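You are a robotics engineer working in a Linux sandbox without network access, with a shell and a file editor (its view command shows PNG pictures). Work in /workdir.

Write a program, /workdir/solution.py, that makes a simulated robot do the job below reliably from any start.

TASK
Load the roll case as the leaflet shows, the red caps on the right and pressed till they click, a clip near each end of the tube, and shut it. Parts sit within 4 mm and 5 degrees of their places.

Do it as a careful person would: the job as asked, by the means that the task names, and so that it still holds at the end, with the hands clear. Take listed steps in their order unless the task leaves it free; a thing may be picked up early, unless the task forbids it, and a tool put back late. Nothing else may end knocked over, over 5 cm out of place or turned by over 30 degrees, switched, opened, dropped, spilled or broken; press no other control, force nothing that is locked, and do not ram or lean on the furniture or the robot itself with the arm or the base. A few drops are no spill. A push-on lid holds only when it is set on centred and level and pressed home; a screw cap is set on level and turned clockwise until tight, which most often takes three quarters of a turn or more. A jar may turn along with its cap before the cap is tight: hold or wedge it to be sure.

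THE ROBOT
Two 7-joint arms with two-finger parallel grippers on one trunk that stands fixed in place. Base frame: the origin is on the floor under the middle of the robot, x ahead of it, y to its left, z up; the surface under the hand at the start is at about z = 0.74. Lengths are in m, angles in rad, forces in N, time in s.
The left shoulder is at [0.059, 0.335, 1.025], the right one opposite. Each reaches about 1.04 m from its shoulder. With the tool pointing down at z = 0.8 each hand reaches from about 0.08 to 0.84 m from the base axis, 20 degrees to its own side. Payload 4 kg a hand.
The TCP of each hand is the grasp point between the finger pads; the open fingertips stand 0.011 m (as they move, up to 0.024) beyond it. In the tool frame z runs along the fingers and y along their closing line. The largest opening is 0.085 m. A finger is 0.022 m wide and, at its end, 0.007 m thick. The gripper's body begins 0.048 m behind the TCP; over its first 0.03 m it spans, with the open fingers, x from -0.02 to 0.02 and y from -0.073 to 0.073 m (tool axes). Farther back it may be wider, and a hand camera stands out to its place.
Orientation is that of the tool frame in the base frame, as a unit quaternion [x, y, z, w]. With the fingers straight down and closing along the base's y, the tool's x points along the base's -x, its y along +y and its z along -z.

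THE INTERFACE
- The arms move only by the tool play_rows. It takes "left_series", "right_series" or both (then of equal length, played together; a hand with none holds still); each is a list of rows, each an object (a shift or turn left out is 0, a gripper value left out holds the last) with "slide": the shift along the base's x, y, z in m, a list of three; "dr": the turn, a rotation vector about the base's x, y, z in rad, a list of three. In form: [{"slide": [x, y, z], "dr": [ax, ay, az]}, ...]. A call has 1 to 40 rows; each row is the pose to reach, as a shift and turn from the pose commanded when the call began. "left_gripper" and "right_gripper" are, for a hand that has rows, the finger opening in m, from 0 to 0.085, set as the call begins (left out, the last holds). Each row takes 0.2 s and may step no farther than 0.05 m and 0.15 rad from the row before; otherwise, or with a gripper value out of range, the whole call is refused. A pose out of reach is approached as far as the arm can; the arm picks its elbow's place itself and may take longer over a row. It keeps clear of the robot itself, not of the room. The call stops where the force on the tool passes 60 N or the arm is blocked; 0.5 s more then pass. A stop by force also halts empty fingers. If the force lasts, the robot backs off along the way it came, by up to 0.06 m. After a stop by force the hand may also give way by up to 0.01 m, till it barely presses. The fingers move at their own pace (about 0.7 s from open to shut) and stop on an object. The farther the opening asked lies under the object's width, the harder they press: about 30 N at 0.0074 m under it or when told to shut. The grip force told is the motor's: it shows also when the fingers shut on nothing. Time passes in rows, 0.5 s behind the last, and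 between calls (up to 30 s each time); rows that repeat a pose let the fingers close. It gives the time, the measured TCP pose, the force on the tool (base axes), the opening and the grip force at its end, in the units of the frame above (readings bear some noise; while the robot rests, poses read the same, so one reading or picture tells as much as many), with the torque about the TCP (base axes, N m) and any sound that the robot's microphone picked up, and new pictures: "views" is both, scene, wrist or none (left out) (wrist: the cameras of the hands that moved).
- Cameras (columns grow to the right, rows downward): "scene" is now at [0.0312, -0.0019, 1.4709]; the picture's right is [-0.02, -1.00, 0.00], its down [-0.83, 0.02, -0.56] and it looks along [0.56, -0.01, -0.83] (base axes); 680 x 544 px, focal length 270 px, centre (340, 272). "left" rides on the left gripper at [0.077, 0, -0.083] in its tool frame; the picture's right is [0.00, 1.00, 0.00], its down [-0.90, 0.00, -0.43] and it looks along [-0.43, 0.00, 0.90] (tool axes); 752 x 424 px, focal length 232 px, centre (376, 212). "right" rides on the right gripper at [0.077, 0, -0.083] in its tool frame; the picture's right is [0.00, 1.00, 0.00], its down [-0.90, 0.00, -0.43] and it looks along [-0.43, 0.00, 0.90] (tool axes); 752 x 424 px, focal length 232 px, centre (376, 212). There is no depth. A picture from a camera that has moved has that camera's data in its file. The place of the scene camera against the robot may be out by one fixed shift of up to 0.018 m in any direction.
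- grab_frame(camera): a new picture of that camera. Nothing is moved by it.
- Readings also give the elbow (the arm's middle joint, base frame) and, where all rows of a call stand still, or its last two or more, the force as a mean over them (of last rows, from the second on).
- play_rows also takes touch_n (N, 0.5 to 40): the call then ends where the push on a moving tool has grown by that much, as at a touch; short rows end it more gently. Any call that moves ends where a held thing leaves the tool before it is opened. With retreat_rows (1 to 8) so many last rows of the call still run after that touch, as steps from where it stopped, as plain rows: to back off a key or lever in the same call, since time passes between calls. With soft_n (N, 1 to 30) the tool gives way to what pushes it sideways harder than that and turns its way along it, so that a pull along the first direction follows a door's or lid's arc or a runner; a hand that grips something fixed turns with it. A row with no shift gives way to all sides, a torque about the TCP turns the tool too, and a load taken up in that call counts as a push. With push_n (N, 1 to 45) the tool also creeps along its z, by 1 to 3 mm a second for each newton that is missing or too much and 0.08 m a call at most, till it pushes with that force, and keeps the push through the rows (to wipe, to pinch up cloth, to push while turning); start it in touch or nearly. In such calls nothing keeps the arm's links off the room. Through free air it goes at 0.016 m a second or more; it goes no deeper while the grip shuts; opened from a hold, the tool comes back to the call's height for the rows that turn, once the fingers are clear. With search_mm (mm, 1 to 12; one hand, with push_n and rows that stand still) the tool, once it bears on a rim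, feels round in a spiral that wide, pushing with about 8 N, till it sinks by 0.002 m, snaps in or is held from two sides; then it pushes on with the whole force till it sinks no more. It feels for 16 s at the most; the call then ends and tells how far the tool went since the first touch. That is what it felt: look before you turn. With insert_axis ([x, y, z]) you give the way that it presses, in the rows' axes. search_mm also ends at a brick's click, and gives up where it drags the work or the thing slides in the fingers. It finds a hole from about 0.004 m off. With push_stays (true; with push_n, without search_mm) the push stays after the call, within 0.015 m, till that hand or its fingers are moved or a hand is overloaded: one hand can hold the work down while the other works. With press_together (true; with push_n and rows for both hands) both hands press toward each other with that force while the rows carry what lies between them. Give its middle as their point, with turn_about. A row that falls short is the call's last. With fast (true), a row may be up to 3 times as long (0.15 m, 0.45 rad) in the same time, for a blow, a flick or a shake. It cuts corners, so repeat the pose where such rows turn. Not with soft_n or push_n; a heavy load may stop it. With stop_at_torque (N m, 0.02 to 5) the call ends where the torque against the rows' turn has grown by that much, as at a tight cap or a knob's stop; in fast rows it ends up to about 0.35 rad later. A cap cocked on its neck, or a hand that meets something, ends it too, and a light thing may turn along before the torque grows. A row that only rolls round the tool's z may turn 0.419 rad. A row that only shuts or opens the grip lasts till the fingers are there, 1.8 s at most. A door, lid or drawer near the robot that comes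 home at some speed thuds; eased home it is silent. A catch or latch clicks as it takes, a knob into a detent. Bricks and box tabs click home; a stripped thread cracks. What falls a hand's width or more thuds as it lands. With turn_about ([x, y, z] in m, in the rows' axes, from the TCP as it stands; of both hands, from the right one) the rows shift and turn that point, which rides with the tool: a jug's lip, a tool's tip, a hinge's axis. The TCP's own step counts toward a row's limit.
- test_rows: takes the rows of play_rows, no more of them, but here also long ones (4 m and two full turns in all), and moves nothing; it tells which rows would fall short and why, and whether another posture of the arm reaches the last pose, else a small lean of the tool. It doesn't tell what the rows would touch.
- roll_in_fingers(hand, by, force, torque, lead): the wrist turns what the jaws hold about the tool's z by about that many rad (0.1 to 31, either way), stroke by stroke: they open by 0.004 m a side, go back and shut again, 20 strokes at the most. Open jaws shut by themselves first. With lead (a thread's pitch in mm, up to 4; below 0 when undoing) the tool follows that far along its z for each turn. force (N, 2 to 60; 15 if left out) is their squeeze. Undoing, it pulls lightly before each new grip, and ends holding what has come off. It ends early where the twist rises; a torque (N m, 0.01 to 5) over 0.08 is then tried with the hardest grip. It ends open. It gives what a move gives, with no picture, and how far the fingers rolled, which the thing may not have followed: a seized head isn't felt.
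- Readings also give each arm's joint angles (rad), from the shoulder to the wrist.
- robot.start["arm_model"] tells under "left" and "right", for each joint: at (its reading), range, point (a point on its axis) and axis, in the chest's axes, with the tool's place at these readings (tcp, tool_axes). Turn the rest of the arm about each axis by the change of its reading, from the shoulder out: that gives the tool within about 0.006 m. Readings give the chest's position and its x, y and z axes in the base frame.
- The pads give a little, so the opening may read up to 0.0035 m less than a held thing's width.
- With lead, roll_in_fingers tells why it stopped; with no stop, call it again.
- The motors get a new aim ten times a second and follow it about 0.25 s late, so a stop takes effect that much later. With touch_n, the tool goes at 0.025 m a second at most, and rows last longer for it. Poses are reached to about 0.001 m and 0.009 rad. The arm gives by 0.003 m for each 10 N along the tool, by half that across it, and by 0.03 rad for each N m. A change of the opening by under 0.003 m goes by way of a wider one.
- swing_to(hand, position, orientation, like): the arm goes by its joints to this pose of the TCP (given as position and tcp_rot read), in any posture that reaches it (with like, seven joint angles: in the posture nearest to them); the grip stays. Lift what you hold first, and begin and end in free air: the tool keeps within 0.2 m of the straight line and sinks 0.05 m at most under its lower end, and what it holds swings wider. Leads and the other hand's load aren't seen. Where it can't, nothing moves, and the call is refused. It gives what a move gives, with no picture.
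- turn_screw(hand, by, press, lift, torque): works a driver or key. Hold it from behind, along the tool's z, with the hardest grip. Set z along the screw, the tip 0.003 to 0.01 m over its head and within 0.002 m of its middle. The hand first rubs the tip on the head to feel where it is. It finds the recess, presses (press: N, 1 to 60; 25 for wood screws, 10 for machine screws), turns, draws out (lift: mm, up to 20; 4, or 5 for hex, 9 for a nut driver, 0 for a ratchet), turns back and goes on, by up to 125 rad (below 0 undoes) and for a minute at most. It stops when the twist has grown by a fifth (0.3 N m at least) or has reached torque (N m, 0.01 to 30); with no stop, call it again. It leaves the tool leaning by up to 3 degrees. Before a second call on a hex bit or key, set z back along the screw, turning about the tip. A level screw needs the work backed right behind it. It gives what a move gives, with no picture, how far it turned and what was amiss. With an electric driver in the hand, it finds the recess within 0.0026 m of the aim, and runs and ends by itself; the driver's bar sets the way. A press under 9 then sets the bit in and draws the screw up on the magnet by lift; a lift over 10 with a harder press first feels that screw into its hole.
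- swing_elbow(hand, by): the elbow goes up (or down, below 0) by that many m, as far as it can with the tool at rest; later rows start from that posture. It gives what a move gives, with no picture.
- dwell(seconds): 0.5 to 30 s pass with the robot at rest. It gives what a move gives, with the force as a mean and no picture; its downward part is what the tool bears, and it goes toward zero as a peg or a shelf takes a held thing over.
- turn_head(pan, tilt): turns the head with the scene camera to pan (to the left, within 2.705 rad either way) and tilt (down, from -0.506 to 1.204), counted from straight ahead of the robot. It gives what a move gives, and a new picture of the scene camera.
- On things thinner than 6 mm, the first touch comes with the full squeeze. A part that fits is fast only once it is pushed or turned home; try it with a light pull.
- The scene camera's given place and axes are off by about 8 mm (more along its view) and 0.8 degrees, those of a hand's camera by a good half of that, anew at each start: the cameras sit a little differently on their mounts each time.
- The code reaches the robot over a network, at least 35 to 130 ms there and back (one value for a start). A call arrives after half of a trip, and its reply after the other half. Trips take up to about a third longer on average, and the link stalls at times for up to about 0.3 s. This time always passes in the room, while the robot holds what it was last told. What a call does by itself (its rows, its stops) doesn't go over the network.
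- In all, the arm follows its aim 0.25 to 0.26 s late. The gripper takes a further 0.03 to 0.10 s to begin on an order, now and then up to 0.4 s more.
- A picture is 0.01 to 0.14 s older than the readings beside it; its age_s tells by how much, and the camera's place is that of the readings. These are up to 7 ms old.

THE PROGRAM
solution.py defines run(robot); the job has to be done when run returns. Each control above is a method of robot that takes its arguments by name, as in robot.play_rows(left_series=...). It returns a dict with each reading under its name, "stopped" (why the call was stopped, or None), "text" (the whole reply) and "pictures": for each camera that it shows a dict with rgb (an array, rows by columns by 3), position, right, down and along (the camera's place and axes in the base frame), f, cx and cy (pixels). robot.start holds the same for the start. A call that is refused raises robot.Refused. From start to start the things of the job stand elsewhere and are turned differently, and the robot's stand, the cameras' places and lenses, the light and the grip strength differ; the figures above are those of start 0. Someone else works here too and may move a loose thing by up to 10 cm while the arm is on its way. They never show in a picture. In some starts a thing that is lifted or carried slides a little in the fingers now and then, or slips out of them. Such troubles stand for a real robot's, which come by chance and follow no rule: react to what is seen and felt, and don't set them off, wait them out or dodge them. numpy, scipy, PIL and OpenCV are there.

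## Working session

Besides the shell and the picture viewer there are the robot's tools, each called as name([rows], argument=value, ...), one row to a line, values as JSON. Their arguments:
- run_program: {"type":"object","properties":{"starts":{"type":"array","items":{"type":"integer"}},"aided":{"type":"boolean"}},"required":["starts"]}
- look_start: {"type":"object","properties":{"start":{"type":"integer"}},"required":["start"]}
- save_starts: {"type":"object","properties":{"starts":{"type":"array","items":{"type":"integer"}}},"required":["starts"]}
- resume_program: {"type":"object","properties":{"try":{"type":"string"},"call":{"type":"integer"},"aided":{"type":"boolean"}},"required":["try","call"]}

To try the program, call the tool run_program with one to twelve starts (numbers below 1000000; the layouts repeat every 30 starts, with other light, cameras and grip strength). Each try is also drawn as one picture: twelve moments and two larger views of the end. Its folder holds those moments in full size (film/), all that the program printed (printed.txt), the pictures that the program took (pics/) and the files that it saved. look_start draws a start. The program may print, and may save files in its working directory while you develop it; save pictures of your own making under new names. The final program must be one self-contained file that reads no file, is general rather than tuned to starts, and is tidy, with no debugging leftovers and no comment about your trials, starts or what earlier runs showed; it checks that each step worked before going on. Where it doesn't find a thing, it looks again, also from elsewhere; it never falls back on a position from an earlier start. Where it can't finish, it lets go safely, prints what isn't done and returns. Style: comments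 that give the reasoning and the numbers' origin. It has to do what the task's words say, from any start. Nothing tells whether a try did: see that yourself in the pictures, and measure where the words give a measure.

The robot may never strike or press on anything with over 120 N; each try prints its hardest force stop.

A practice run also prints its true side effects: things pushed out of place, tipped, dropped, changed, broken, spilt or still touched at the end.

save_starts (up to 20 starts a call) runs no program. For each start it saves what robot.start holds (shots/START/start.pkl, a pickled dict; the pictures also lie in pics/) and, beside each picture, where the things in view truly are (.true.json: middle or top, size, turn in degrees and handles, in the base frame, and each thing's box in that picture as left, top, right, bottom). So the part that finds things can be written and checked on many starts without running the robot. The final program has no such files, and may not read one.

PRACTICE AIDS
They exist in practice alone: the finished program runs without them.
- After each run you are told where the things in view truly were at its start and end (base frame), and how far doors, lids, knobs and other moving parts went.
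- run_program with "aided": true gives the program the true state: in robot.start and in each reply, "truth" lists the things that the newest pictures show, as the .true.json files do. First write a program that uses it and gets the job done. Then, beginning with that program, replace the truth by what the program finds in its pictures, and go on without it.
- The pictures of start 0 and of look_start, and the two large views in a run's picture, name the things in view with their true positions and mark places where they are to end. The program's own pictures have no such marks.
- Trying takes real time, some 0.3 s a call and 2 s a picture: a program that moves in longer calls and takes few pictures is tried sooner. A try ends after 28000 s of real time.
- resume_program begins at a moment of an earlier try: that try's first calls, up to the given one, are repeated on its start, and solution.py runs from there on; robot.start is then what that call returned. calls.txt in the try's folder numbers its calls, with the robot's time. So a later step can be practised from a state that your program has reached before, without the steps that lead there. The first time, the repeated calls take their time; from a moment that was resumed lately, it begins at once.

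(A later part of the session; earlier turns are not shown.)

```bash
cd /workdir; cat src/d1_picture.py src/d2_case.py src/d3_rods.py
```

```text
# ---------------------------------------------------------------- pictures

def grid(origin, down, right, rows, columns):
    """Points origin + r * down + c * right for all given r and c."""
    return origin + np.asarray(rows)[:, None, None] * down + np.asarray(columns)[None, :, None] * right


def steps(half, step=1.0):
    """Evenly spaced values from -half to half, with 0 among them."""
    return np.arange(-round(half / step), round(half / step) + 1) * step


def peak(values, places):
    """The place of the greatest value, between the samples if need be."""
    k = int(np.argmax(values))
    if 0 < k < len(values) - 1:
        a, b, c = values[k - 1:k + 2]
        return places[k] + (places[1] - places[0]) * (a - c) / min(2 * (a - 2 * b + c), -1e-9)
    return places[k]


class Picture:
    """A pinhole camera's picture. `mount` corrects the camera's given place (3 shifts, 3 turns)."""

    def __init__(self, shot, mount):
        rgb = np.asarray(shot["rgb"], np.float32) / 255
        # An overexposed picture is toned down toward a mean of 0.55, which brings its colours back.
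        self.rgb = 255 * rgb ** max(1, math.log(0.55) / math.log(np.clip(rgb.mean(), 0.1, 0.9)))
        self.given = Pose(1000 * np.array(shot["position"]),
                          np.column_stack([shot["right"], shot["down"], shot["along"]]))
        self.f, self.centre = shot["f"], vec(shot["cx"], shot["cy"]) - 0.5
        self.correct(mount)

    def correct(self, mount):
        self.eye = Pose(self.given.world(mount[:3]), self.given.R @ spin(mount[3:]))

    def pixels(self, points):
        q = self.eye.local(points)
        return self.centre + self.f * q[..., :2] / np.maximum(q[..., 2:], 1)

    def spot(self, pixel, z):
        """Where the ray of a pixel meets the height z."""
        ray = self.eye.R @ np.append((pixel - self.centre) / self.f, 1)
        return self.eye.p + ray * (z - self.eye.p[2]) / min(ray[2], -0.01)

    def colours(self, points):
        """The colours seen at a grid of points."""
        return cv2.remap(self.rgb, self.pixels(points).astype(np.float32), None, cv2.INTER_LINEAR,
                         borderMode=cv2.BORDER_REPLICATE)

    def shows(self, points):
        """Which points are in the picture. In a hand's, the gripper fills the rows below 240."""
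        u, v = np.moveaxis(self.pixels(points), -1, 0)
        height, width = self.rgb.shape[:2]
        return (u > 1) & (u < width - 2) & (v > 1) & (v < (height - 2 if height > 500 else 240))


def meeting(pictures, points):
    """Where the cameras' rays through one point each come nearest to each other."""
    rays = [unit(point - picture.eye.p) for picture, point in zip(pictures, points)]
    off_ray = [np.eye(3) - np.outer(ray, ray) for ray in rays]
    level = np.outer(Z, Z) * 1e-3           # a single ray leaves the height as it is
    return np.linalg.solve(sum(off_ray) + level, sum(m @ p for m, p in zip(off_ray, points)) + level @ points[0])


# ---------------------------------------------------------------- finding the case
# PAPER, FOIL and FILM are printed in white on the dark floor of the case. They give its
# place, and seen from several sides they also give the hand cameras' errors on their mounts.

PRINT_Z = 6.3
WORDS = ((79, 48), (21, 37), (-37, 38))     # x and half length of each word, 20 mm tall
LETTERS = vec((80.8, 40.7), (78.1, 21.6), (80.9, 2.5), (78.9, -16.9), (79.8, -37.7),
              (22.8, 29.5), (21.1, 4.8), (21.1, -12.7), (18.4, -24.4),
              (-35.2, 30.5), (-37.0, 13.7), (-39.7, 1.9), (-36.9, -25.4))


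def floor_of(case, xs, ys):
    return grid(case.at(0, 0, PRINT_Z), case.R[:, 0], case.R[:, 1], xs, ys)


def find_print(picture, guess, reach, turn):
    """The case's pose that fits the three words best, within reach (mm) and turn of a guess."""
    xs, ys = steps(94, 2), steps(76, 2)
    bars = sum(np.outer(abs(xs - x) <= 10, abs(ys) <= half) for x, half in WORDS)[xs > -70]
    bars = cv2.GaussianBlur(bars.astype(np.float32), None, 1)
    best = 0.0, None
    for angle in steps(turn, 2):
        case = Pose(guess.p, guess.R @ spin(Z * angle))
        us, vs = steps(94 + reach, 2)[np.sum(xs <= -70):], steps(76 + reach, 2)
        grey = cv2.morphologyEx(picture.colours(floor_of(case, us, vs)).min(2), cv2.MORPH_CLOSE, np.ones((5, 5)))
        fit = cv2.matchTemplate(grey, bars, cv2.TM_CCOEFF_NORMED)
        i, j = np.unravel_index(fit.argmax(), fit.shape)
        if fit[i, j] > best[0]:
            shift = case.R @ vec(peak(fit[:, j], steps(reach, 2)), peak(fit[i], steps(reach, 2)), 0)
            best = fit[i, j], case.moved(shift)
    if best[0] < 0.55:
        raise Trouble("the case's print is not in sight")
    return best[1]


def find_letters(picture, case):
    """The letters that stand alone near their places: their points in the case, and pixels."""
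    xs, ys = steps(100, 0.5), steps(64, 0.5)
    floor = floor_of(case, xs, ys)
    grey = picture.colours(floor).mean(2)
    strokes = cv2.morphologyEx(grey, cv2.MORPH_TOPHAT, np.ones((25, 25), np.uint8))
    brightest = np.maximum(cv2.dilate(cv2.blur(strokes, (3, 3)), np.ones((31, 31), np.uint8)), 40)
    _, _, stats, middles = cv2.connectedComponentsWithStats((strokes > brightest / 2).astype(np.uint8))
    found = []
    for (_, _, width, height, _), (column, row) in zip(stats[1:], middles[1:]):
        spot = vec(xs[0] + row / 2, ys[0] + column / 2)
        k = np.argmin(np.hypot(*(LETTERS - spot).T))
        if norm(LETTERS[k] - spot) < 6 and 34 < height < 48 and width < 56:
            found.append((np.append(LETTERS[k], PRINT_Z), picture.pixels(case.at(*spot, PRINT_Z))))
    return found


def read_print(picture, guess):
    """The case's pose and the letters in a picture of a camera whose error is not yet known.
    Along its view that may be 20 mm, which makes the print a tenth too large or too small."""
    best = guess, []
    for depth in (0, -10, 10, -20, 20, -30, 30):
        picture.correct(vec(0, 0, depth, 0, 0, 0))
        try:
            case = find_print(picture, guess, 110, 10)
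        except Trouble:
            continue
        best = max(best, (case, find_letters(picture, case)), key=lambda found: len(found[1]))
    return best


def adjust(case, views):
    """The case's pose and the cameras' errors that explain the letters of all views best.
    `views` has a list of (picture, letters) for each camera. Also gives the misfit in pixels."""
    def unpack(v):
        return Pose(case.p + vec(v[0], v[1], 0), case.R @ spin(Z * v[2])), v[3:].reshape(-1, 6)

    def misfit(v):
        pose, mounts = unpack(v)
        errors = [v[3:] / np.tile((20, 20, 20, 2, 2, 2), len(views))]
        for mount, pictures in zip(mounts, views):
            for picture, letters in pictures:
                picture.correct(mount)
                points, pixels = map(np.array, zip(*letters))
                errors.append((picture.pixels(pose.world(points)) - pixels).ravel())
        return np.concatenate(errors)

    fit = optimize.least_squares(misfit, np.zeros(3 + 6 * len(views)), loss="soft_l1", f_scale=0.4)
    return *unpack(fit.x), float(np.median(abs(misfit(fit.x))))


def case_edges():
    """Points on the edges that show from above and in front, loaded or not, and their directions."""
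    top = HINGE + spin(Y * LID_OPEN) @ (-X * (LID - 2))
    lines = [((-108, -WALL, 0), (-108, WALL, 0)), ((-108, -157, 35), (-108, 157, 35)), (top - Y * WALL, top + Y * WALL)]
    for side in (1, -1):
        y = side * WALL
        lines += [(HINGE + Y * (y + side), top + Y * (y + side)), ((-108, y, 0), (-108, y, RIM))]
        lines += [((a, y, RIM), (b, y, RIM)) for a, b in ((-108, -50), (-24, 8), (34, 66), (92, 108))]
    return np.array([(a + unit(b - a) * run, unit(b - a)) for a, b in np.array(lines, float)
                     for run in np.arange(4, norm(b - a), 16 if a[1] != b[1] else 8)]).transpose(1, 0, 2)


def fit_case(picture, guess, reach, turn, marks=None):
    """The case's pose, within reach (mm) and turn of a guess, that puts its edges on the picture's.
    Also gives how well it does, and the contrasts across the edges there. With such marks from an
    earlier picture, it is these that are matched: one edge then cannot be taken for another."""
    points, directions = case_edges()
    shown = picture.shows(guess.world(points))[:, None]
    # The lid is as bright as the table; it stands out by its purple tint.
    look = cv2.GaussianBlur(picture.rgb @ np.float32([[0.33, 3], [0.33, -3], [0.33, 0]]), (0, 0), 0.6)
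    slopes = np.dstack(np.gradient(look, axis=(0, 1)))
    best = guess, -1.0, None
    for step in (4, 1, 0.25):               # each round searches more finely about the best of the one before
        shifts = grid(0, X, Y, steps(reach, step), steps(reach, step)).reshape(-1, 1, 3)
        for case in [Pose(best[0].p, best[0].R @ spin(Z * angle)) for angle in steps(turn, step / 2.5)]:
            spots = case.world(points)
            along = picture.pixels(spots + directions @ case.R.T) - picture.pixels(spots)
            along = along * shown / np.hypot(*along.T)[:, None]
            found = cv2.remap(slopes, picture.pixels(spots + shifts).astype(np.float32), None, cv2.INTER_LINEAR)
            edge = found[..., :2] * along[:, :1] - found[..., 2:] * along[:, 1:]
            edge /= np.linalg.norm(edge, axis=2, keepdims=True) + 5
            fit = np.linalg.norm(edge, axis=2).mean(1) if marks is None else (edge * marks).sum((1, 2)) / np.sum(marks ** 2)
            if fit.max() > best[1]:
                best = case.moved(shifts[fit.argmax(), 0]), fit.max(), edge[fit.argmax()]
        reach, turn = min(reach, step * 1.5), min(turn, step * 0.6)
    return best


def rim_shift(picture, case, x):
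    """How far to the left of their places a picture shows the side walls, whose tops are lighter
    than their inner faces. That is what remains of the camera's error near this x."""
    ts, found = steps(5, 0.25), []
    for side in (1, -1):
        points = grid(case.at(x, side * (WALL - 5), RIM), case.R[:, 0], case.R[:, 1], steps(3), ts)
        found.append(peak(side * ndimage.gaussian_filter1d(picture.colours(points).mean((0, 2)), 3, order=1), ts))
    return np.mean(found) if np.ptp(found) < 4 else 0.0


# ---------------------------------------------------------------- finding rods

def spot_rods(picture, kind, centre, reach, turn=90, toward=X):
    """Level rods of about this kind's size that are lighter than the ground on both sides,
    with their middles within reach of the centre and at its height. The clearest comes first."""
    inner, outer = round(kind.width / 6 - 1), round(kind.width / 3.2 + 2)
    ss, ts = steps(reach + 150, 5), steps(reach + 40, 2)
    peaks = []
    for angle in steps(turn, 2):
        axis = spin(Z * angle) @ toward
        points = grid(centre, axis, np.cross(Z, axis), ss, ts)
        red = cv2.blur(picture.colours(points)[..., 0], (3, 1))     # both trays are darkest in red
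        on = np.minimum(np.roll(red, inner, 1), np.roll(red, -inner, 1))
        beside = np.maximum(np.roll(red, outer, 1), np.roll(red, -outer, 1))
        ridge = np.maximum(1 - beside / (on + 1), -0.2) * picture.shows(points)
        score = cv2.blur(ridge, (1, round(kind.length / 10) * 2 - 1)) * (np.hypot(*np.ix_(ss, ts)) < reach)
        for i, j in np.argwhere((score > 0.15) & (score == cv2.dilate(score, np.ones((41, 9))))):
            peaks.append(Part(kind, points[i, j], axis, score[i, j]))
    rods = []
    for rod in sorted(peaks, key=lambda rod: -rod.score):
        if all(norm(np.cross(rod.p - other.p, other.axis)) > kind.width + 12 or norm(rod.p - other.p) > 250
               for other in rods):
            rods.append(rod)
    return rods


def facing(picture, rod):
    """Unit vectors square to a rod: toward the camera, and across the line of sight."""
    side = unit(np.cross(rod.axis, rod.p - picture.eye.p))
    return np.cross(rod.axis, side), side


def fit_sides(picture, rod, plane, span, reach):
    """The rod, shifted and turned within a plane (given by its normal) till both of its
    outlines lie on edges. Only the stretch `span` along it is looked at."""
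    front, side = facing(picture, rod)
    radius = rod.kind.width / 2
    half = round(2 * radius / math.sqrt(1 - (radius / ((picture.eye.p - rod.p) @ front)) ** 2))
    ss, ts = np.arange(*span, 2.0), steps(half / 2 + reach + 3, 0.5)
    points = grid(rod.p, rod.axis, side, ss, ts)
    slope = cv2.GaussianBlur(np.gradient(picture.colours(points), axis=1), (0, 0), 1, sigmaY=1.5)
    # The root lets a faint edge all along count for more than a bright gleam here and there.
    edge = np.sqrt(np.minimum(np.linalg.norm(slope, axis=2), 30)) * picture.shows(points)
    pair = np.sqrt(edge[:, :-2 * half] * edge[:, 2 * half:])
    seen = pair[:, pair.shape[1] // 2] > 0
    if seen.sum() < 15:
        return Part(rod.kind, rod.p, rod.axis)
    ss, pair, shifts = ss[seen], pair[seen], steps(reach, 0.5)
    share = np.linspace(0, 1, len(ss))
    columns = 2 * (shifts[:, None, None] * (1 - share) + shifts[None, :, None] * share + reach + 3)
    fit = ndimage.map_coordinates(pair, np.broadcast_arrays(np.arange(len(ss)), columns), order=1).mean(2)
    i, j = np.unravel_index(fit.argmax(), fit.shape)
    ends = []
    for s, t in ((ss[0], peak(fit[:, j], shifts)), (ss[-1], peak(fit[i], shifts))):
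        ray = rod.p + rod.axis * s + side * t - picture.eye.p
        ends.append(picture.eye.p + ray * ((rod.p - picture.eye.p) @ plane) / (ray @ plane))
    axis = unit(ends[1] - ends[0])
    return Part(rod.kind, ends[0] - axis * ss[0], axis, fit[i, j])


def fit_level(top, slanted, rod):
    """A loose rod's line. The height of its tray's rests is more exact than two views give it,
    unless it lies beside them, or is the tube and rides up to 8 mm higher on its clips."""
    rod = fit_sides(top, rod, Z, (-135, 135), 6)
    rise = meeting((top, slanted), (rod.p, fit_sides(slanted, rod, Z, (-90, 90), 10).p))[2] - rod.p[2]
    if rise < -8 or 3 < rise < 12 and rod.kind.width < 20:
        rod.p = top.spot(top.pixels(rod.p), max(rod.p[2] + rise - 1, TABLE + rod.kind.width / 2))
    return rod


def skin(picture, rod, ss, arc):
    """Points on the rod's surface within `arc` degrees of the line that faces the camera."""
    front, side = facing(picture, rod)
    angles = np.radians(steps(arc, 10))
    ring = rod.kind.width / 2 * (np.outer(np.cos(angles), front) + np.outer(np.sin(angles), side))
    return rod.p + np.outer(ss, rod.axis)[:, None] + ring


def fit_ends(picture, rod, marks, reach, plain=False):
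    """The rod, shifted along itself till edges cross it at the marks (mm from its middle).
    Where the ground is plain, an edge with the rod's stripes beyond it is only a reflection."""
    shifts, fits = steps(reach, 0.5), []
    for mark in marks:
        points = skin(picture, rod, mark + shifts, 40)
        step = np.gradient(picture.colours(points).mean(1), axis=0) * picture.shows(points).all(1)[:, None]
        edge = np.linalg.norm(ndimage.gaussian_filter1d(step, 2, axis=0), axis=1)
        stripes = np.linalg.norm(picture.colours(points + rod.axis * 5).std(1), axis=1)
        fits.append(np.sqrt(edge / (1 + plain * ndimage.uniform_filter1d(stripes, 7) / 10)))
    joint = np.prod([ndimage.maximum_filter1d(fit, 7) + fit / 10 for fit in fits], axis=0)
    near = abs(shifts - shifts[joint.argmax()]) <= 3
    shift = np.mean([peak(fit[near], shifts[near]) for fit in fits])
    return Part(rod.kind, rod.p + rod.axis * shift, rod.axis, min(fit[near].max() for fit in fits))


def fit_held(picture, rod, tool):
    """A held rod, from the sight of its end. It may have sagged about the line between the pads,
    or slid a little, but it stays in their plane."""
    half, grip = rod.kind.length / 2, (tool.p - rod.p) @ rod.axis
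    pivot, fits = rod.p + rod.axis * grip, []
    for angle in steps(15):
        for slid in (-4, 0, 4):
            axis = spin(tool.R[:, 1] * angle) @ rod.axis
            guess = Part(rod.kind, pivot + tool.R[:, 2] * slid - axis * grip, axis)
            sides = fit_sides(picture, guess, tool.R[:, 1], (max(half - 170, 30), half - 12), 3)
            fit = fit_ends(picture, sides, (half,), 15, plain=True)
            fit.score = (sides.score - max(norm(np.cross(fit.p - pivot, fit.axis)) - 3, 0) / 10) * fit.score ** 0.25
            fits.append(fit)
    return max(fits, key=lambda fit: fit.score)


def tell_apart(picture, rod, wanted):
    """The rod with its ends fitted. A thin one is the tube, which is fetched last, or a spindle,
    whose bright shaft is 32 mm longer. In the tray a spindle's dark head is toward the robot."""
    if rod.kind.width > 20:
        return fit_ends(picture, rod, (-150, 150), 25)
    tube = fit_ends(picture, Part(TUBE, rod.p, rod.axis), (-155, 155), 35)
    shaft = fit_ends(picture, rod, (-171, 171), 35)
    if wanted is TUBE or tube.score > shaft.score:
        return tube
    axis = shaft.toward(X).axis
    return Part(SPINDLE, shaft.p - axis * HEAD / 2, axis, shaft.score)


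def sort_rolls(rods, pictures):
    """Give the rolls their kinds. The parchment is tan. The foil mirrors the dark tray, and is
    darker than the film; the film is loaded last, so a lone white roll is the film."""
    def colour(rod):
        return np.mean([picture.colours(skin(picture, rod, steps(110, 4), 70)).mean((0, 1)) for picture in pictures], 0)

    rolls = sorted((rod for rod in rods if rod.kind.width > 20), key=lambda rod: -colour(rod)[0])
    whites = [FILM, FOIL]
    for rod in rolls:
        red, _, blue = colour(rod)
        rod.kind = PAPER if blue < 0.65 * red else whites.pop(0) if whites else None
    return rods
```

```bash
cd /workdir; cat src/d4_fittings.py src/d5_sight.py
```

```text
# ---------------------------------------------------------------- finding caps and clips

def tint(kind, rgb):
    """How red (for a cap) or blue (for a clip) a colour is, whatever its brightness.
    Counting blue with red keeps out the tan of the parchment and of the fittings' tray."""
    red, green, blue = np.moveaxis(rgb, -1, 0)
    return (red + blue - 2 * green if kind is CAP else 3 * (blue - red)) / (red + green + blue + 90)


def spot_fittings(picture, kind, centre, reach):
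    """Small patches of this kind's colour on the level of the centre, the clearest first."""
    points = grid(centre, X, Y, steps(reach, 2), steps(reach, 2))
    colour, seen = tint(kind, picture.colours(points)), picture.shows(points)
    if kind is CLIP:                        # fill its bore, through which the ground may show
        colour = cv2.morphologyEx(cv2.GaussianBlur(colour, (0, 0), 0.7), cv2.MORPH_CLOSE, np.ones((9, 9)))
    colour = cv2.GaussianBlur(colour, (0, 0), 2.5 if kind is CLIP else 2)
    ground = np.maximum(cv2.morphologyEx(colour, cv2.MORPH_OPEN, np.ones((25, 25))), np.median(colour[seen]))
    score = (colour - ground) * seen
    parts = []
    for i, j in np.argwhere((score > 0.06) & (score == cv2.dilate(score, np.ones((11, 11))))):
        near = np.s_[max(i - 8, 0):i + 9, max(j - 8, 0):j + 9]
        parts.append(Part(kind, points[near][score[near] > score[i, j] / 2].mean(0), -Z, score[i, j]))
    return sorted(parts, key=lambda part: -part.score)


def outline(picture, part):
    """48 pixels spread evenly round a part's silhouette, and the outward directions there."""
    front, side = facing(picture, part)
    angles = np.radians(np.arange(0, 360, 10))
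    ring = part.kind.width / 2 * (np.outer(np.cos(angles), front) + np.outer(np.sin(angles), side))
    hull = cv2.convexHull(picture.pixels([part.end(1) + ring, part.end(-1) + ring]).reshape(-1, 2).astype(np.float32))
    hull = np.vstack([hull[:, 0], hull[0]])
    run = np.append(0, np.cumsum(np.hypot(*np.diff(hull, axis=0).T)))
    pixels = np.column_stack([np.interp(np.arange(48) / 48 * run[-1], run, c) for c in hull.T])
    along = np.roll(pixels, -1, 0) - np.roll(pixels, 1, 0)
    return pixels, along[:, ::-1] * (1, -1) / np.hypot(*along.T)[:, None]


def match_outline(picture, part, reach):
    """Slide a part's silhouette over the picture, by up to reach (mm), to where it has edges all
    round and the part's colour within. Gives the part there, at the same height."""
    pixels, outward = outline(picture, part)
    shifts = steps(reach * picture.f / picture.eye.local(part.p)[2], 0.5)
    slides = grid(0, vec(1, 0), vec(0, 1), shifts, shifts).reshape(-1, 1, 2)
    inner, outer = (cv2.remap(picture.rgb, (pixels + slides + outward * d).astype(np.float32), None, cv2.INTER_LINEAR)
                    for d in (-1.2, 1.2))
    edge = np.sqrt(np.minimum(np.linalg.norm(inner - outer, axis=2), 90)) / 10
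    fit = (edge + np.clip(tint(part.kind, inner) - tint(part.kind, outer), -0.2, 0.2) * 2).mean(1).reshape(len(shifts), -1)
    i, j = np.unravel_index(fit.argmax(), fit.shape)
    pixel = picture.pixels(part.p) + (peak(fit[:, j], shifts), peak(fit[i], shifts))
    return Part(part.kind, picture.spot(pixel, part.p[2]), part.axis, fit[i, j])


def fit_fitting(pictures, part, reach):
    """The part moved to where it fits all pictures."""
    for limit in (reach, 3):
        seen = [match_outline(picture, part, limit) for picture in pictures]
        part = Part(part.kind, meeting(pictures, [q.p for q in seen]), part.axis, min(q.score for q in seen))
    return part


def bears_clip(picture, tube):
    """Whether a blue stretch, more than half a clip long, is on the end the tube's axis points to."""
    ss = steps(170)
    points = skin(picture, Part(CLIP, tube.p, tube.axis), ss, 30)
    blue = tint(CLIP, picture.colours(points).mean(1))
    return np.sum((blue > np.median(blue) + 0.12) & picture.shows(points).all(1) & (ss > 30)) > CLIP.length * 0.6


def clip_places(picture, tube):
    """How far from the laid tube's middle its clips are. From above their blue may be washed out,
    but their flanks stand out from the dark case. The near end of a flank runs on into the
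    clip's end face, so it is the far end that is measured."""
    ss, eye = steps(150, 0.5), (picture.eye.p - tube.p) @ tube.axis
    flanks = picture.colours(skin(picture, Part(CLIP, tube.p, tube.axis), ss, 50)[:, [0, -1]])[..., 2].mean(1)
    dark, light = np.percentile(flanks, (50, 92))
    labels, count = ndimage.label(flanks > max((dark + light) / 2, dark + 30))
    stretches = [ss[labels == k + 1] - eye for k in range(count)]
    ends = [max(stretch, key=abs) for stretch in stretches if np.ptp(stretch) > CLIP.length * 0.6]
    return [eye + end - math.copysign(CLIP.length / 2 - 0.4, end) for end in ends]      # 0.4: its rounded rim


def finger_room(fittings, pose, opening):
    """The least gap between the open fingers, 22 by 12 mm each at a fitting's height, and these fittings."""
    gaps = [np.hypot(*np.maximum(abs(pose.local(part.p + Z * 8)[:2]) - (11, opening / 2 + 12), 0)) - part.kind.width / 2
            for part in fittings]
    return min(gaps, default=99)


def clutter(picture, part, pose):
    """How much is in the way of the open fingers: the edges in their footprints, seen from above."""
    ahead = unit(np.cross(pose.R[:, 1], -Z))
    foot = vec(*pose.at(0, 0, FINGER)[:2], TABLE + 9)
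    near = part.kind.width / 2 + 3
    worst = 0.0
    for side in (1, -1):
        patch = picture.colours(grid(foot, ahead, pose.R[:, 1] * side, steps(15), np.arange(near, near + 14)))
        patch = np.log(cv2.GaussianBlur(patch, (0, 0), 0.8) + 20)
        worst = max(worst, np.percentile(np.linalg.norm(np.gradient(patch, axis=(0, 1)), axis=(0, 3)), 95))
    return worst


# ---------------------------------------------------------------- where to look from

EYE = Pose(vec(77, 0, -83), spin(Y * -25.5) @ np.column_stack([Y, -X, Z]))     # in the tool's axes
GAZE = spin(Y * -8) @ Z                 # the middle of what the gripper leaves in sight
WORKPLACE = vec(480, 0, TABLE)          # with 620 mm round it, all that the hands can reach
HEAD_TURNS = ((0, 0.95), (0.35, 0.85), (-0.35, 1.05))


class Sight:
    """Finds things: roughly with the head's camera, then closely with a hand's."""

    def __init__(self, robot, left, right):
        self.robot, self.left, self.right = robot, left, right
        self.case, self.empty, self.lid_touched = None, True, False
        self.head_error = np.zeros(3)
        self.watched = self.marks = None    # the case's pose as the head sees it, and its edges' contrasts

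    def look(self, hand):
        return Picture(self.robot.grab_frame(camera=hand.side)["pictures"][hand.side], hand.mount)

    def overviews(self):
        """Pictures of the table, each with the head turned elsewhere."""
        for pan, tilt in HEAD_TURNS:
            picture = Picture(self.robot.turn_head(pan=pan, tilt=tilt)["pictures"]["scene"], np.zeros(6))
            picture.correct(np.append(self.head_error @ picture.given.R, np.zeros(3)))
            yield picture

    def view(self, hand, target, yaws, distance, aside=0.0):
        """A picture of the target from above, the camera `aside` along the fingers' closing line.
        The hand takes the first yaw that suits, and leans if the arm is too short or too long."""
        level = unit((target - hand.shoulder) * vec(1, 1, 0))
        poses = []
        for lean in (0, 15, -15, 30):
            for yaw in yaws:
                R = spin(np.cross(level, Z) * lean) @ spin(Z * yaw) @ DOWN
                poses.append(placing(EYE.p + GAZE * distance - Y * aside, target, R))
        hand.go(hand.rise(), grip=85)
        hand.travel(*hand.choose([pose.moved(Z * max(0, TABLE + 190 - pose.p[2])), pose] for pose in poses
                                 if hand.stretch(pose) < 220 and self.clear_of_case(pose, 85)))
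        return self.look(hand)

    def clear_of_case(self, pose, opening):
        """Whether the fingers, their links and the camera keep off the case and its open lid."""
        corners = [(11, opening / 2 + 7, FINGER - 12 * (opening / 85) ** 2), (11, opening / 2 + 14, -15), (20, opening / 2 + 35, -35),
                   (20, 73, -48), (45, 45, -120)]
        points = [(x * i, y * j, z) for x, y, z in corners for i in (1, -1) for j in (1, -1)]
        x, y, z = self.case.local(pose.world(points + [(100, 25, -70), (100, -25, -70)])).T
        box = (abs(x) < 110) & (abs(y) < WALL + 22) & (z < np.where((x < -100) & (abs(y) < WALL - 8), 40, RIM + 4))
        lid = (x > HINGE[0] - 15 + 0.4 * (z - RIM)) & (abs(y) < WALL + 15) & (z < RIM + LID)
        return not (box | lid).any()

    def on_table(self, part):
        """Whether a part is neither in the case nor one of the pictures on the leaflet behind it."""
        x, y, _ = self.case.local(part.p)
        return x < 130 and (x < -112 or abs(y) > WALL + 30) and part.p[0] > 150 and abs(part.p[1]) < 540

    def survey(self):
        """Find the case, and by it the errors of all three cameras."""
        for picture in self.overviews():
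            try:
                rough = self.case = find_print(picture, Pose(WORKPLACE, np.eye(3)), 260, 40)
                break
            except Trouble:
                continue
        else:
            raise Trouble("the case is not in sight")
        self.watched, _, self.marks = fit_case(next(self.overviews()), rough, 2, 1)
        views = [self.views_of_print(hand) for hand in (self.right, self.left)]
        self.check_case()
        self.case, (self.right.mount, self.left.mount), misfit = adjust(self.case, views)
        if misfit > 0.6:
            raise Trouble("the views of the case do not agree")
        self.head_error += self.case.p - rough.p
        self.watched = self.watched.moved(self.case.p - rough.p)

    def case_moved(self, least):
        """Where the head sees the case, if that is clearly more than `least` mm from before.
        The head's errors are the same in both sights, so the difference is good to 1 mm."""
        if self.lid_touched or not self.watched:    # half of the watched edges are the open lid's
            return None
        picture, before = next(self.overviews()), self.watched
        _, stayed, _ = fit_case(picture, before, 0, 0, self.marks)
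        if stayed < 0.95:
            now, score, _ = fit_case(picture, before, 112, 16, self.marks)
            if score > stayed + 0.03 and max(norm(now.at(0, y, 0) - before.at(0, y, 0)) for y in (-WALL, WALL)) > least:
                return now
        return None

    def check_case(self):
        """An arm may hide much of the case, so only a large move counts."""
        if self.case_moved(8):
            raise Trouble("the case has been moved")

    def follow_case(self):
        """With both arms aside: find the case again if it has been moved."""
        before, now = self.watched, self.case_moved(2)
        if now and self.empty:
            self.survey()
        elif now:
            self.case, self.watched = Pose(self.case.p + now.p - before.p, now.R @ before.R.T @ self.case.R), now

    def views_of_print(self, hand):
        """Turned and leaning views, the highest first: they tell a camera's error from the case's."""
        views = []
        for x, y, z, yaw, lean in ((-20, 0, 150, 0, 10), (-40, 30, 100, 30, 10), (-10, -50, 150, 90, 0),
                                   (-50, 20, 120, 150, 0), (-20, 0, 95, 90, 22), (0, 10, 105, 0, 25)):
            pose = Pose(self.case.at(x, y * hand.sign, z),
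                        self.case.R @ spin(Y * -lean) @ spin(Z * yaw * hand.sign) @ DOWN)
            pose = hand.drawn_in(pose, 215)
            if not (self.clear_of_case(pose, 85) and hand.can(pose)):
                continue
            hand.travel(pose, grip=85)
            picture = self.look(hand)
            self.case, letters = read_print(picture, self.case)
            if len(letters) >= 5:
                views.append((picture, letters))
        hand.park()
        if len(views) < 3:
            raise Trouble(f"the {hand.side} camera cannot read the case's print")
        return views

    def rod(self, kind):
        """A loose roll, spindle or tube; of several, the leftmost."""
        thick = kind.width > 20
        like, level = (FOIL, Z * 22) if thick else (SPINDLE, Z * 24)    # axes' heights in the trays
        for turn, picture in zip((30, 90, 90), self.overviews()):
            rough = [rod for rod in spot_rods(picture, like, WORKPLACE + level, 620, turn)
                     if rod.score > 10 / turn and self.on_table(rod)]
            while rough:
                first = rough[0]
                group = [rod for rod in rough[:4] if norm(rod.p - first.p) < 170 and abs(rod.axis @ first.axis) > 0.98]
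                rough = [rod for rod in rough if rod not in group]
                hand = self.left if first.p[1] > 0 else self.right
                try:
                    return hand, self.rod_among(hand, kind, group)
                except Trouble:
                    hand.park()
        raise Trouble(f"no {kind.name} is in sight")

    def rod_among(self, hand, kind, group):
        """Look at some rods from two places, the picture's long side along them."""
        like, axis = group[0].kind, group[0].toward(X).axis
        middle = (max(group, key=lambda rod: rod.p[1]).p + min(group, key=lambda rod: rod.p[1]).p) / 2
        yaws = [heading(axis) + 90 * hand.sign, heading(axis) - 90 * hand.sign]
        top = self.view(hand, middle, yaws, 270)
        slanted = self.view(hand, middle, [heading(axis), heading(axis) + 180], 300, 110 * hand.sign)
        rods = [tell_apart(top, fit_level(top, slanted, rod), kind)
                for rod in spot_rods(top, like, middle, 130, 6, axis)[:len(group) + 1] if rod.score > 0.3]
        least = 0.3 if kind.width > 20 else 1.5     # in glare, a white roll's ends hardly show against the table
        rods = [rod for rod in sort_rolls(rods, (top, slanted)) if rod.kind is kind and rod.score > least]
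        if not rods:
            raise Trouble(f"none of these is the {kind.name}")
        return max(rods, key=lambda rod: rod.p[1])

    def held_rod(self, holder, observer, held):
        """How a rod sits in the holder's fingers. The other hand looks at its end from the front,
        where the plain lid is behind it."""
        kind, tool = held.kind, holder.pose
        part = held.out_of(tool).toward(-Y * holder.sign)
        ways = []
        for lean in (50, 42, 34):
            for distance, yaw in ((215, 0), (215, 20), (190, 0)):
                R = self.case.R @ spin(Z * yaw * -observer.sign) @ spin(Y * -lean) @ DOWN
                pose = placing(EYE.p + spin(Y * -17) @ Z * distance, part.end() - part.axis * 25, R)
                ways.append([pose.back(60), pose])
        observer.travel(*observer.choose(ways))
        picture = self.look(observer)
        part = fit_held(picture, part, tool)
        if part.score < 3.3:
            raise Trouble(f"the {kind.name} is not seen in the {holder.side} hand")
        return part.within(tool).toward(X), picture

    def laid(self, kind, x, z):
        """A roll or the tube as it lies in the case, and the picture of it."""
        part = Part(kind, self.case.at(x, 0, z), self.case.R[:, 1])
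        picture = self.view(self.right, part.p, [heading(self.case.R[:, 0])], 215)
        picture.eye = picture.eye.moved(-part.axis * rim_shift(picture, self.case, x + 20))
        part = fit_sides(picture, part, Z, (-135, 135), 10)
        ended = fit_ends(picture, part, (1.5 - kind.length / 2, kind.length / 2 - 1.5), 10)    # its rims are rounded
        if part.score < 2.5:
            raise Trouble(f"the {kind.name} is not seen in its place")
        return ended, picture

    def fitting(self, hand, kind):
        """A loose cap or clip, the one most to this hand's side, and a picture from over it."""
        for least, picture in zip((0.17, 0.14, 0.1), self.overviews()):
            rough = [part for part in spot_fittings(picture, kind, WORKPLACE + Z * 15, 560)
                     if part.score > least and self.on_table(part)]
            for part in sorted(rough[:3], key=lambda part: -part.p[1] * hand.sign):
                try:
                    return self.fitting_near(hand, part)
                except Trouble:
                    continue
            hand.park()
        raise Trouble(f"no {kind.name} is in sight")

    def fitting_near(self, hand, rough):
        kind = rough.kind
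        yaws = [yaw * hand.sign for yaw in (60, 100, 20, 150, 200)]
        slanted = self.view(hand, rough.p, yaws, 170, 100 * hand.sign)
        top = self.view(hand, rough.p, yaws, 180)
        near = [part for part in spot_fittings(top, kind, rough.p, 70) if part.score > 0.09]
        if not near:
            raise Trouble(f"the {kind.name} is gone")
        x, y, _ = min(near, key=lambda part: norm(part.p - rough.p)).p
        guesses = [Part(kind, vec(x, y, TABLE + 2 + kind.length / 2), -Z)]
        guesses += [Part(kind, vec(x, y, TABLE + 2 + kind.width / 2), spin(Z * yaw) @ X) for yaw in range(0, 180, 6)]
        part = max((match_outline(top, guess, 5) for guess in guesses), key=lambda part: part.score)
        axes = [part.axis]
        if part.axis[2] == 0:               # what lies may lean on the tray's rim, by some 15 degrees
            axes = [unit(spin(Z * yaw) @ part.axis + Z * slope) for yaw in (0, -4, 4) for slope in (0, -0.27, 0.27)]
        part = max((fit_fitting((top, slanted), Part(kind, part.p, axis), 5) for axis in axes), key=lambda part: part.score)
        if part.score < 0.75:
            raise Trouble(f"this is no {kind.name}")
        return part, top

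    def confirm(self, hand, part):
        """Someone may have moved the part since it was found."""
        picture = self.look(hand)
        if part.kind.length < 100:
            there = match_outline(picture, part, 4).score > 0.63
        else:
            grip = (hand.pose.p - part.p) @ part.axis
            there = fit_sides(picture, part, Z, (grip - 20, grip + 90), 4).score > 2.5
        if not there:
            raise Trouble(f"the {part.kind.name} has been moved")
```

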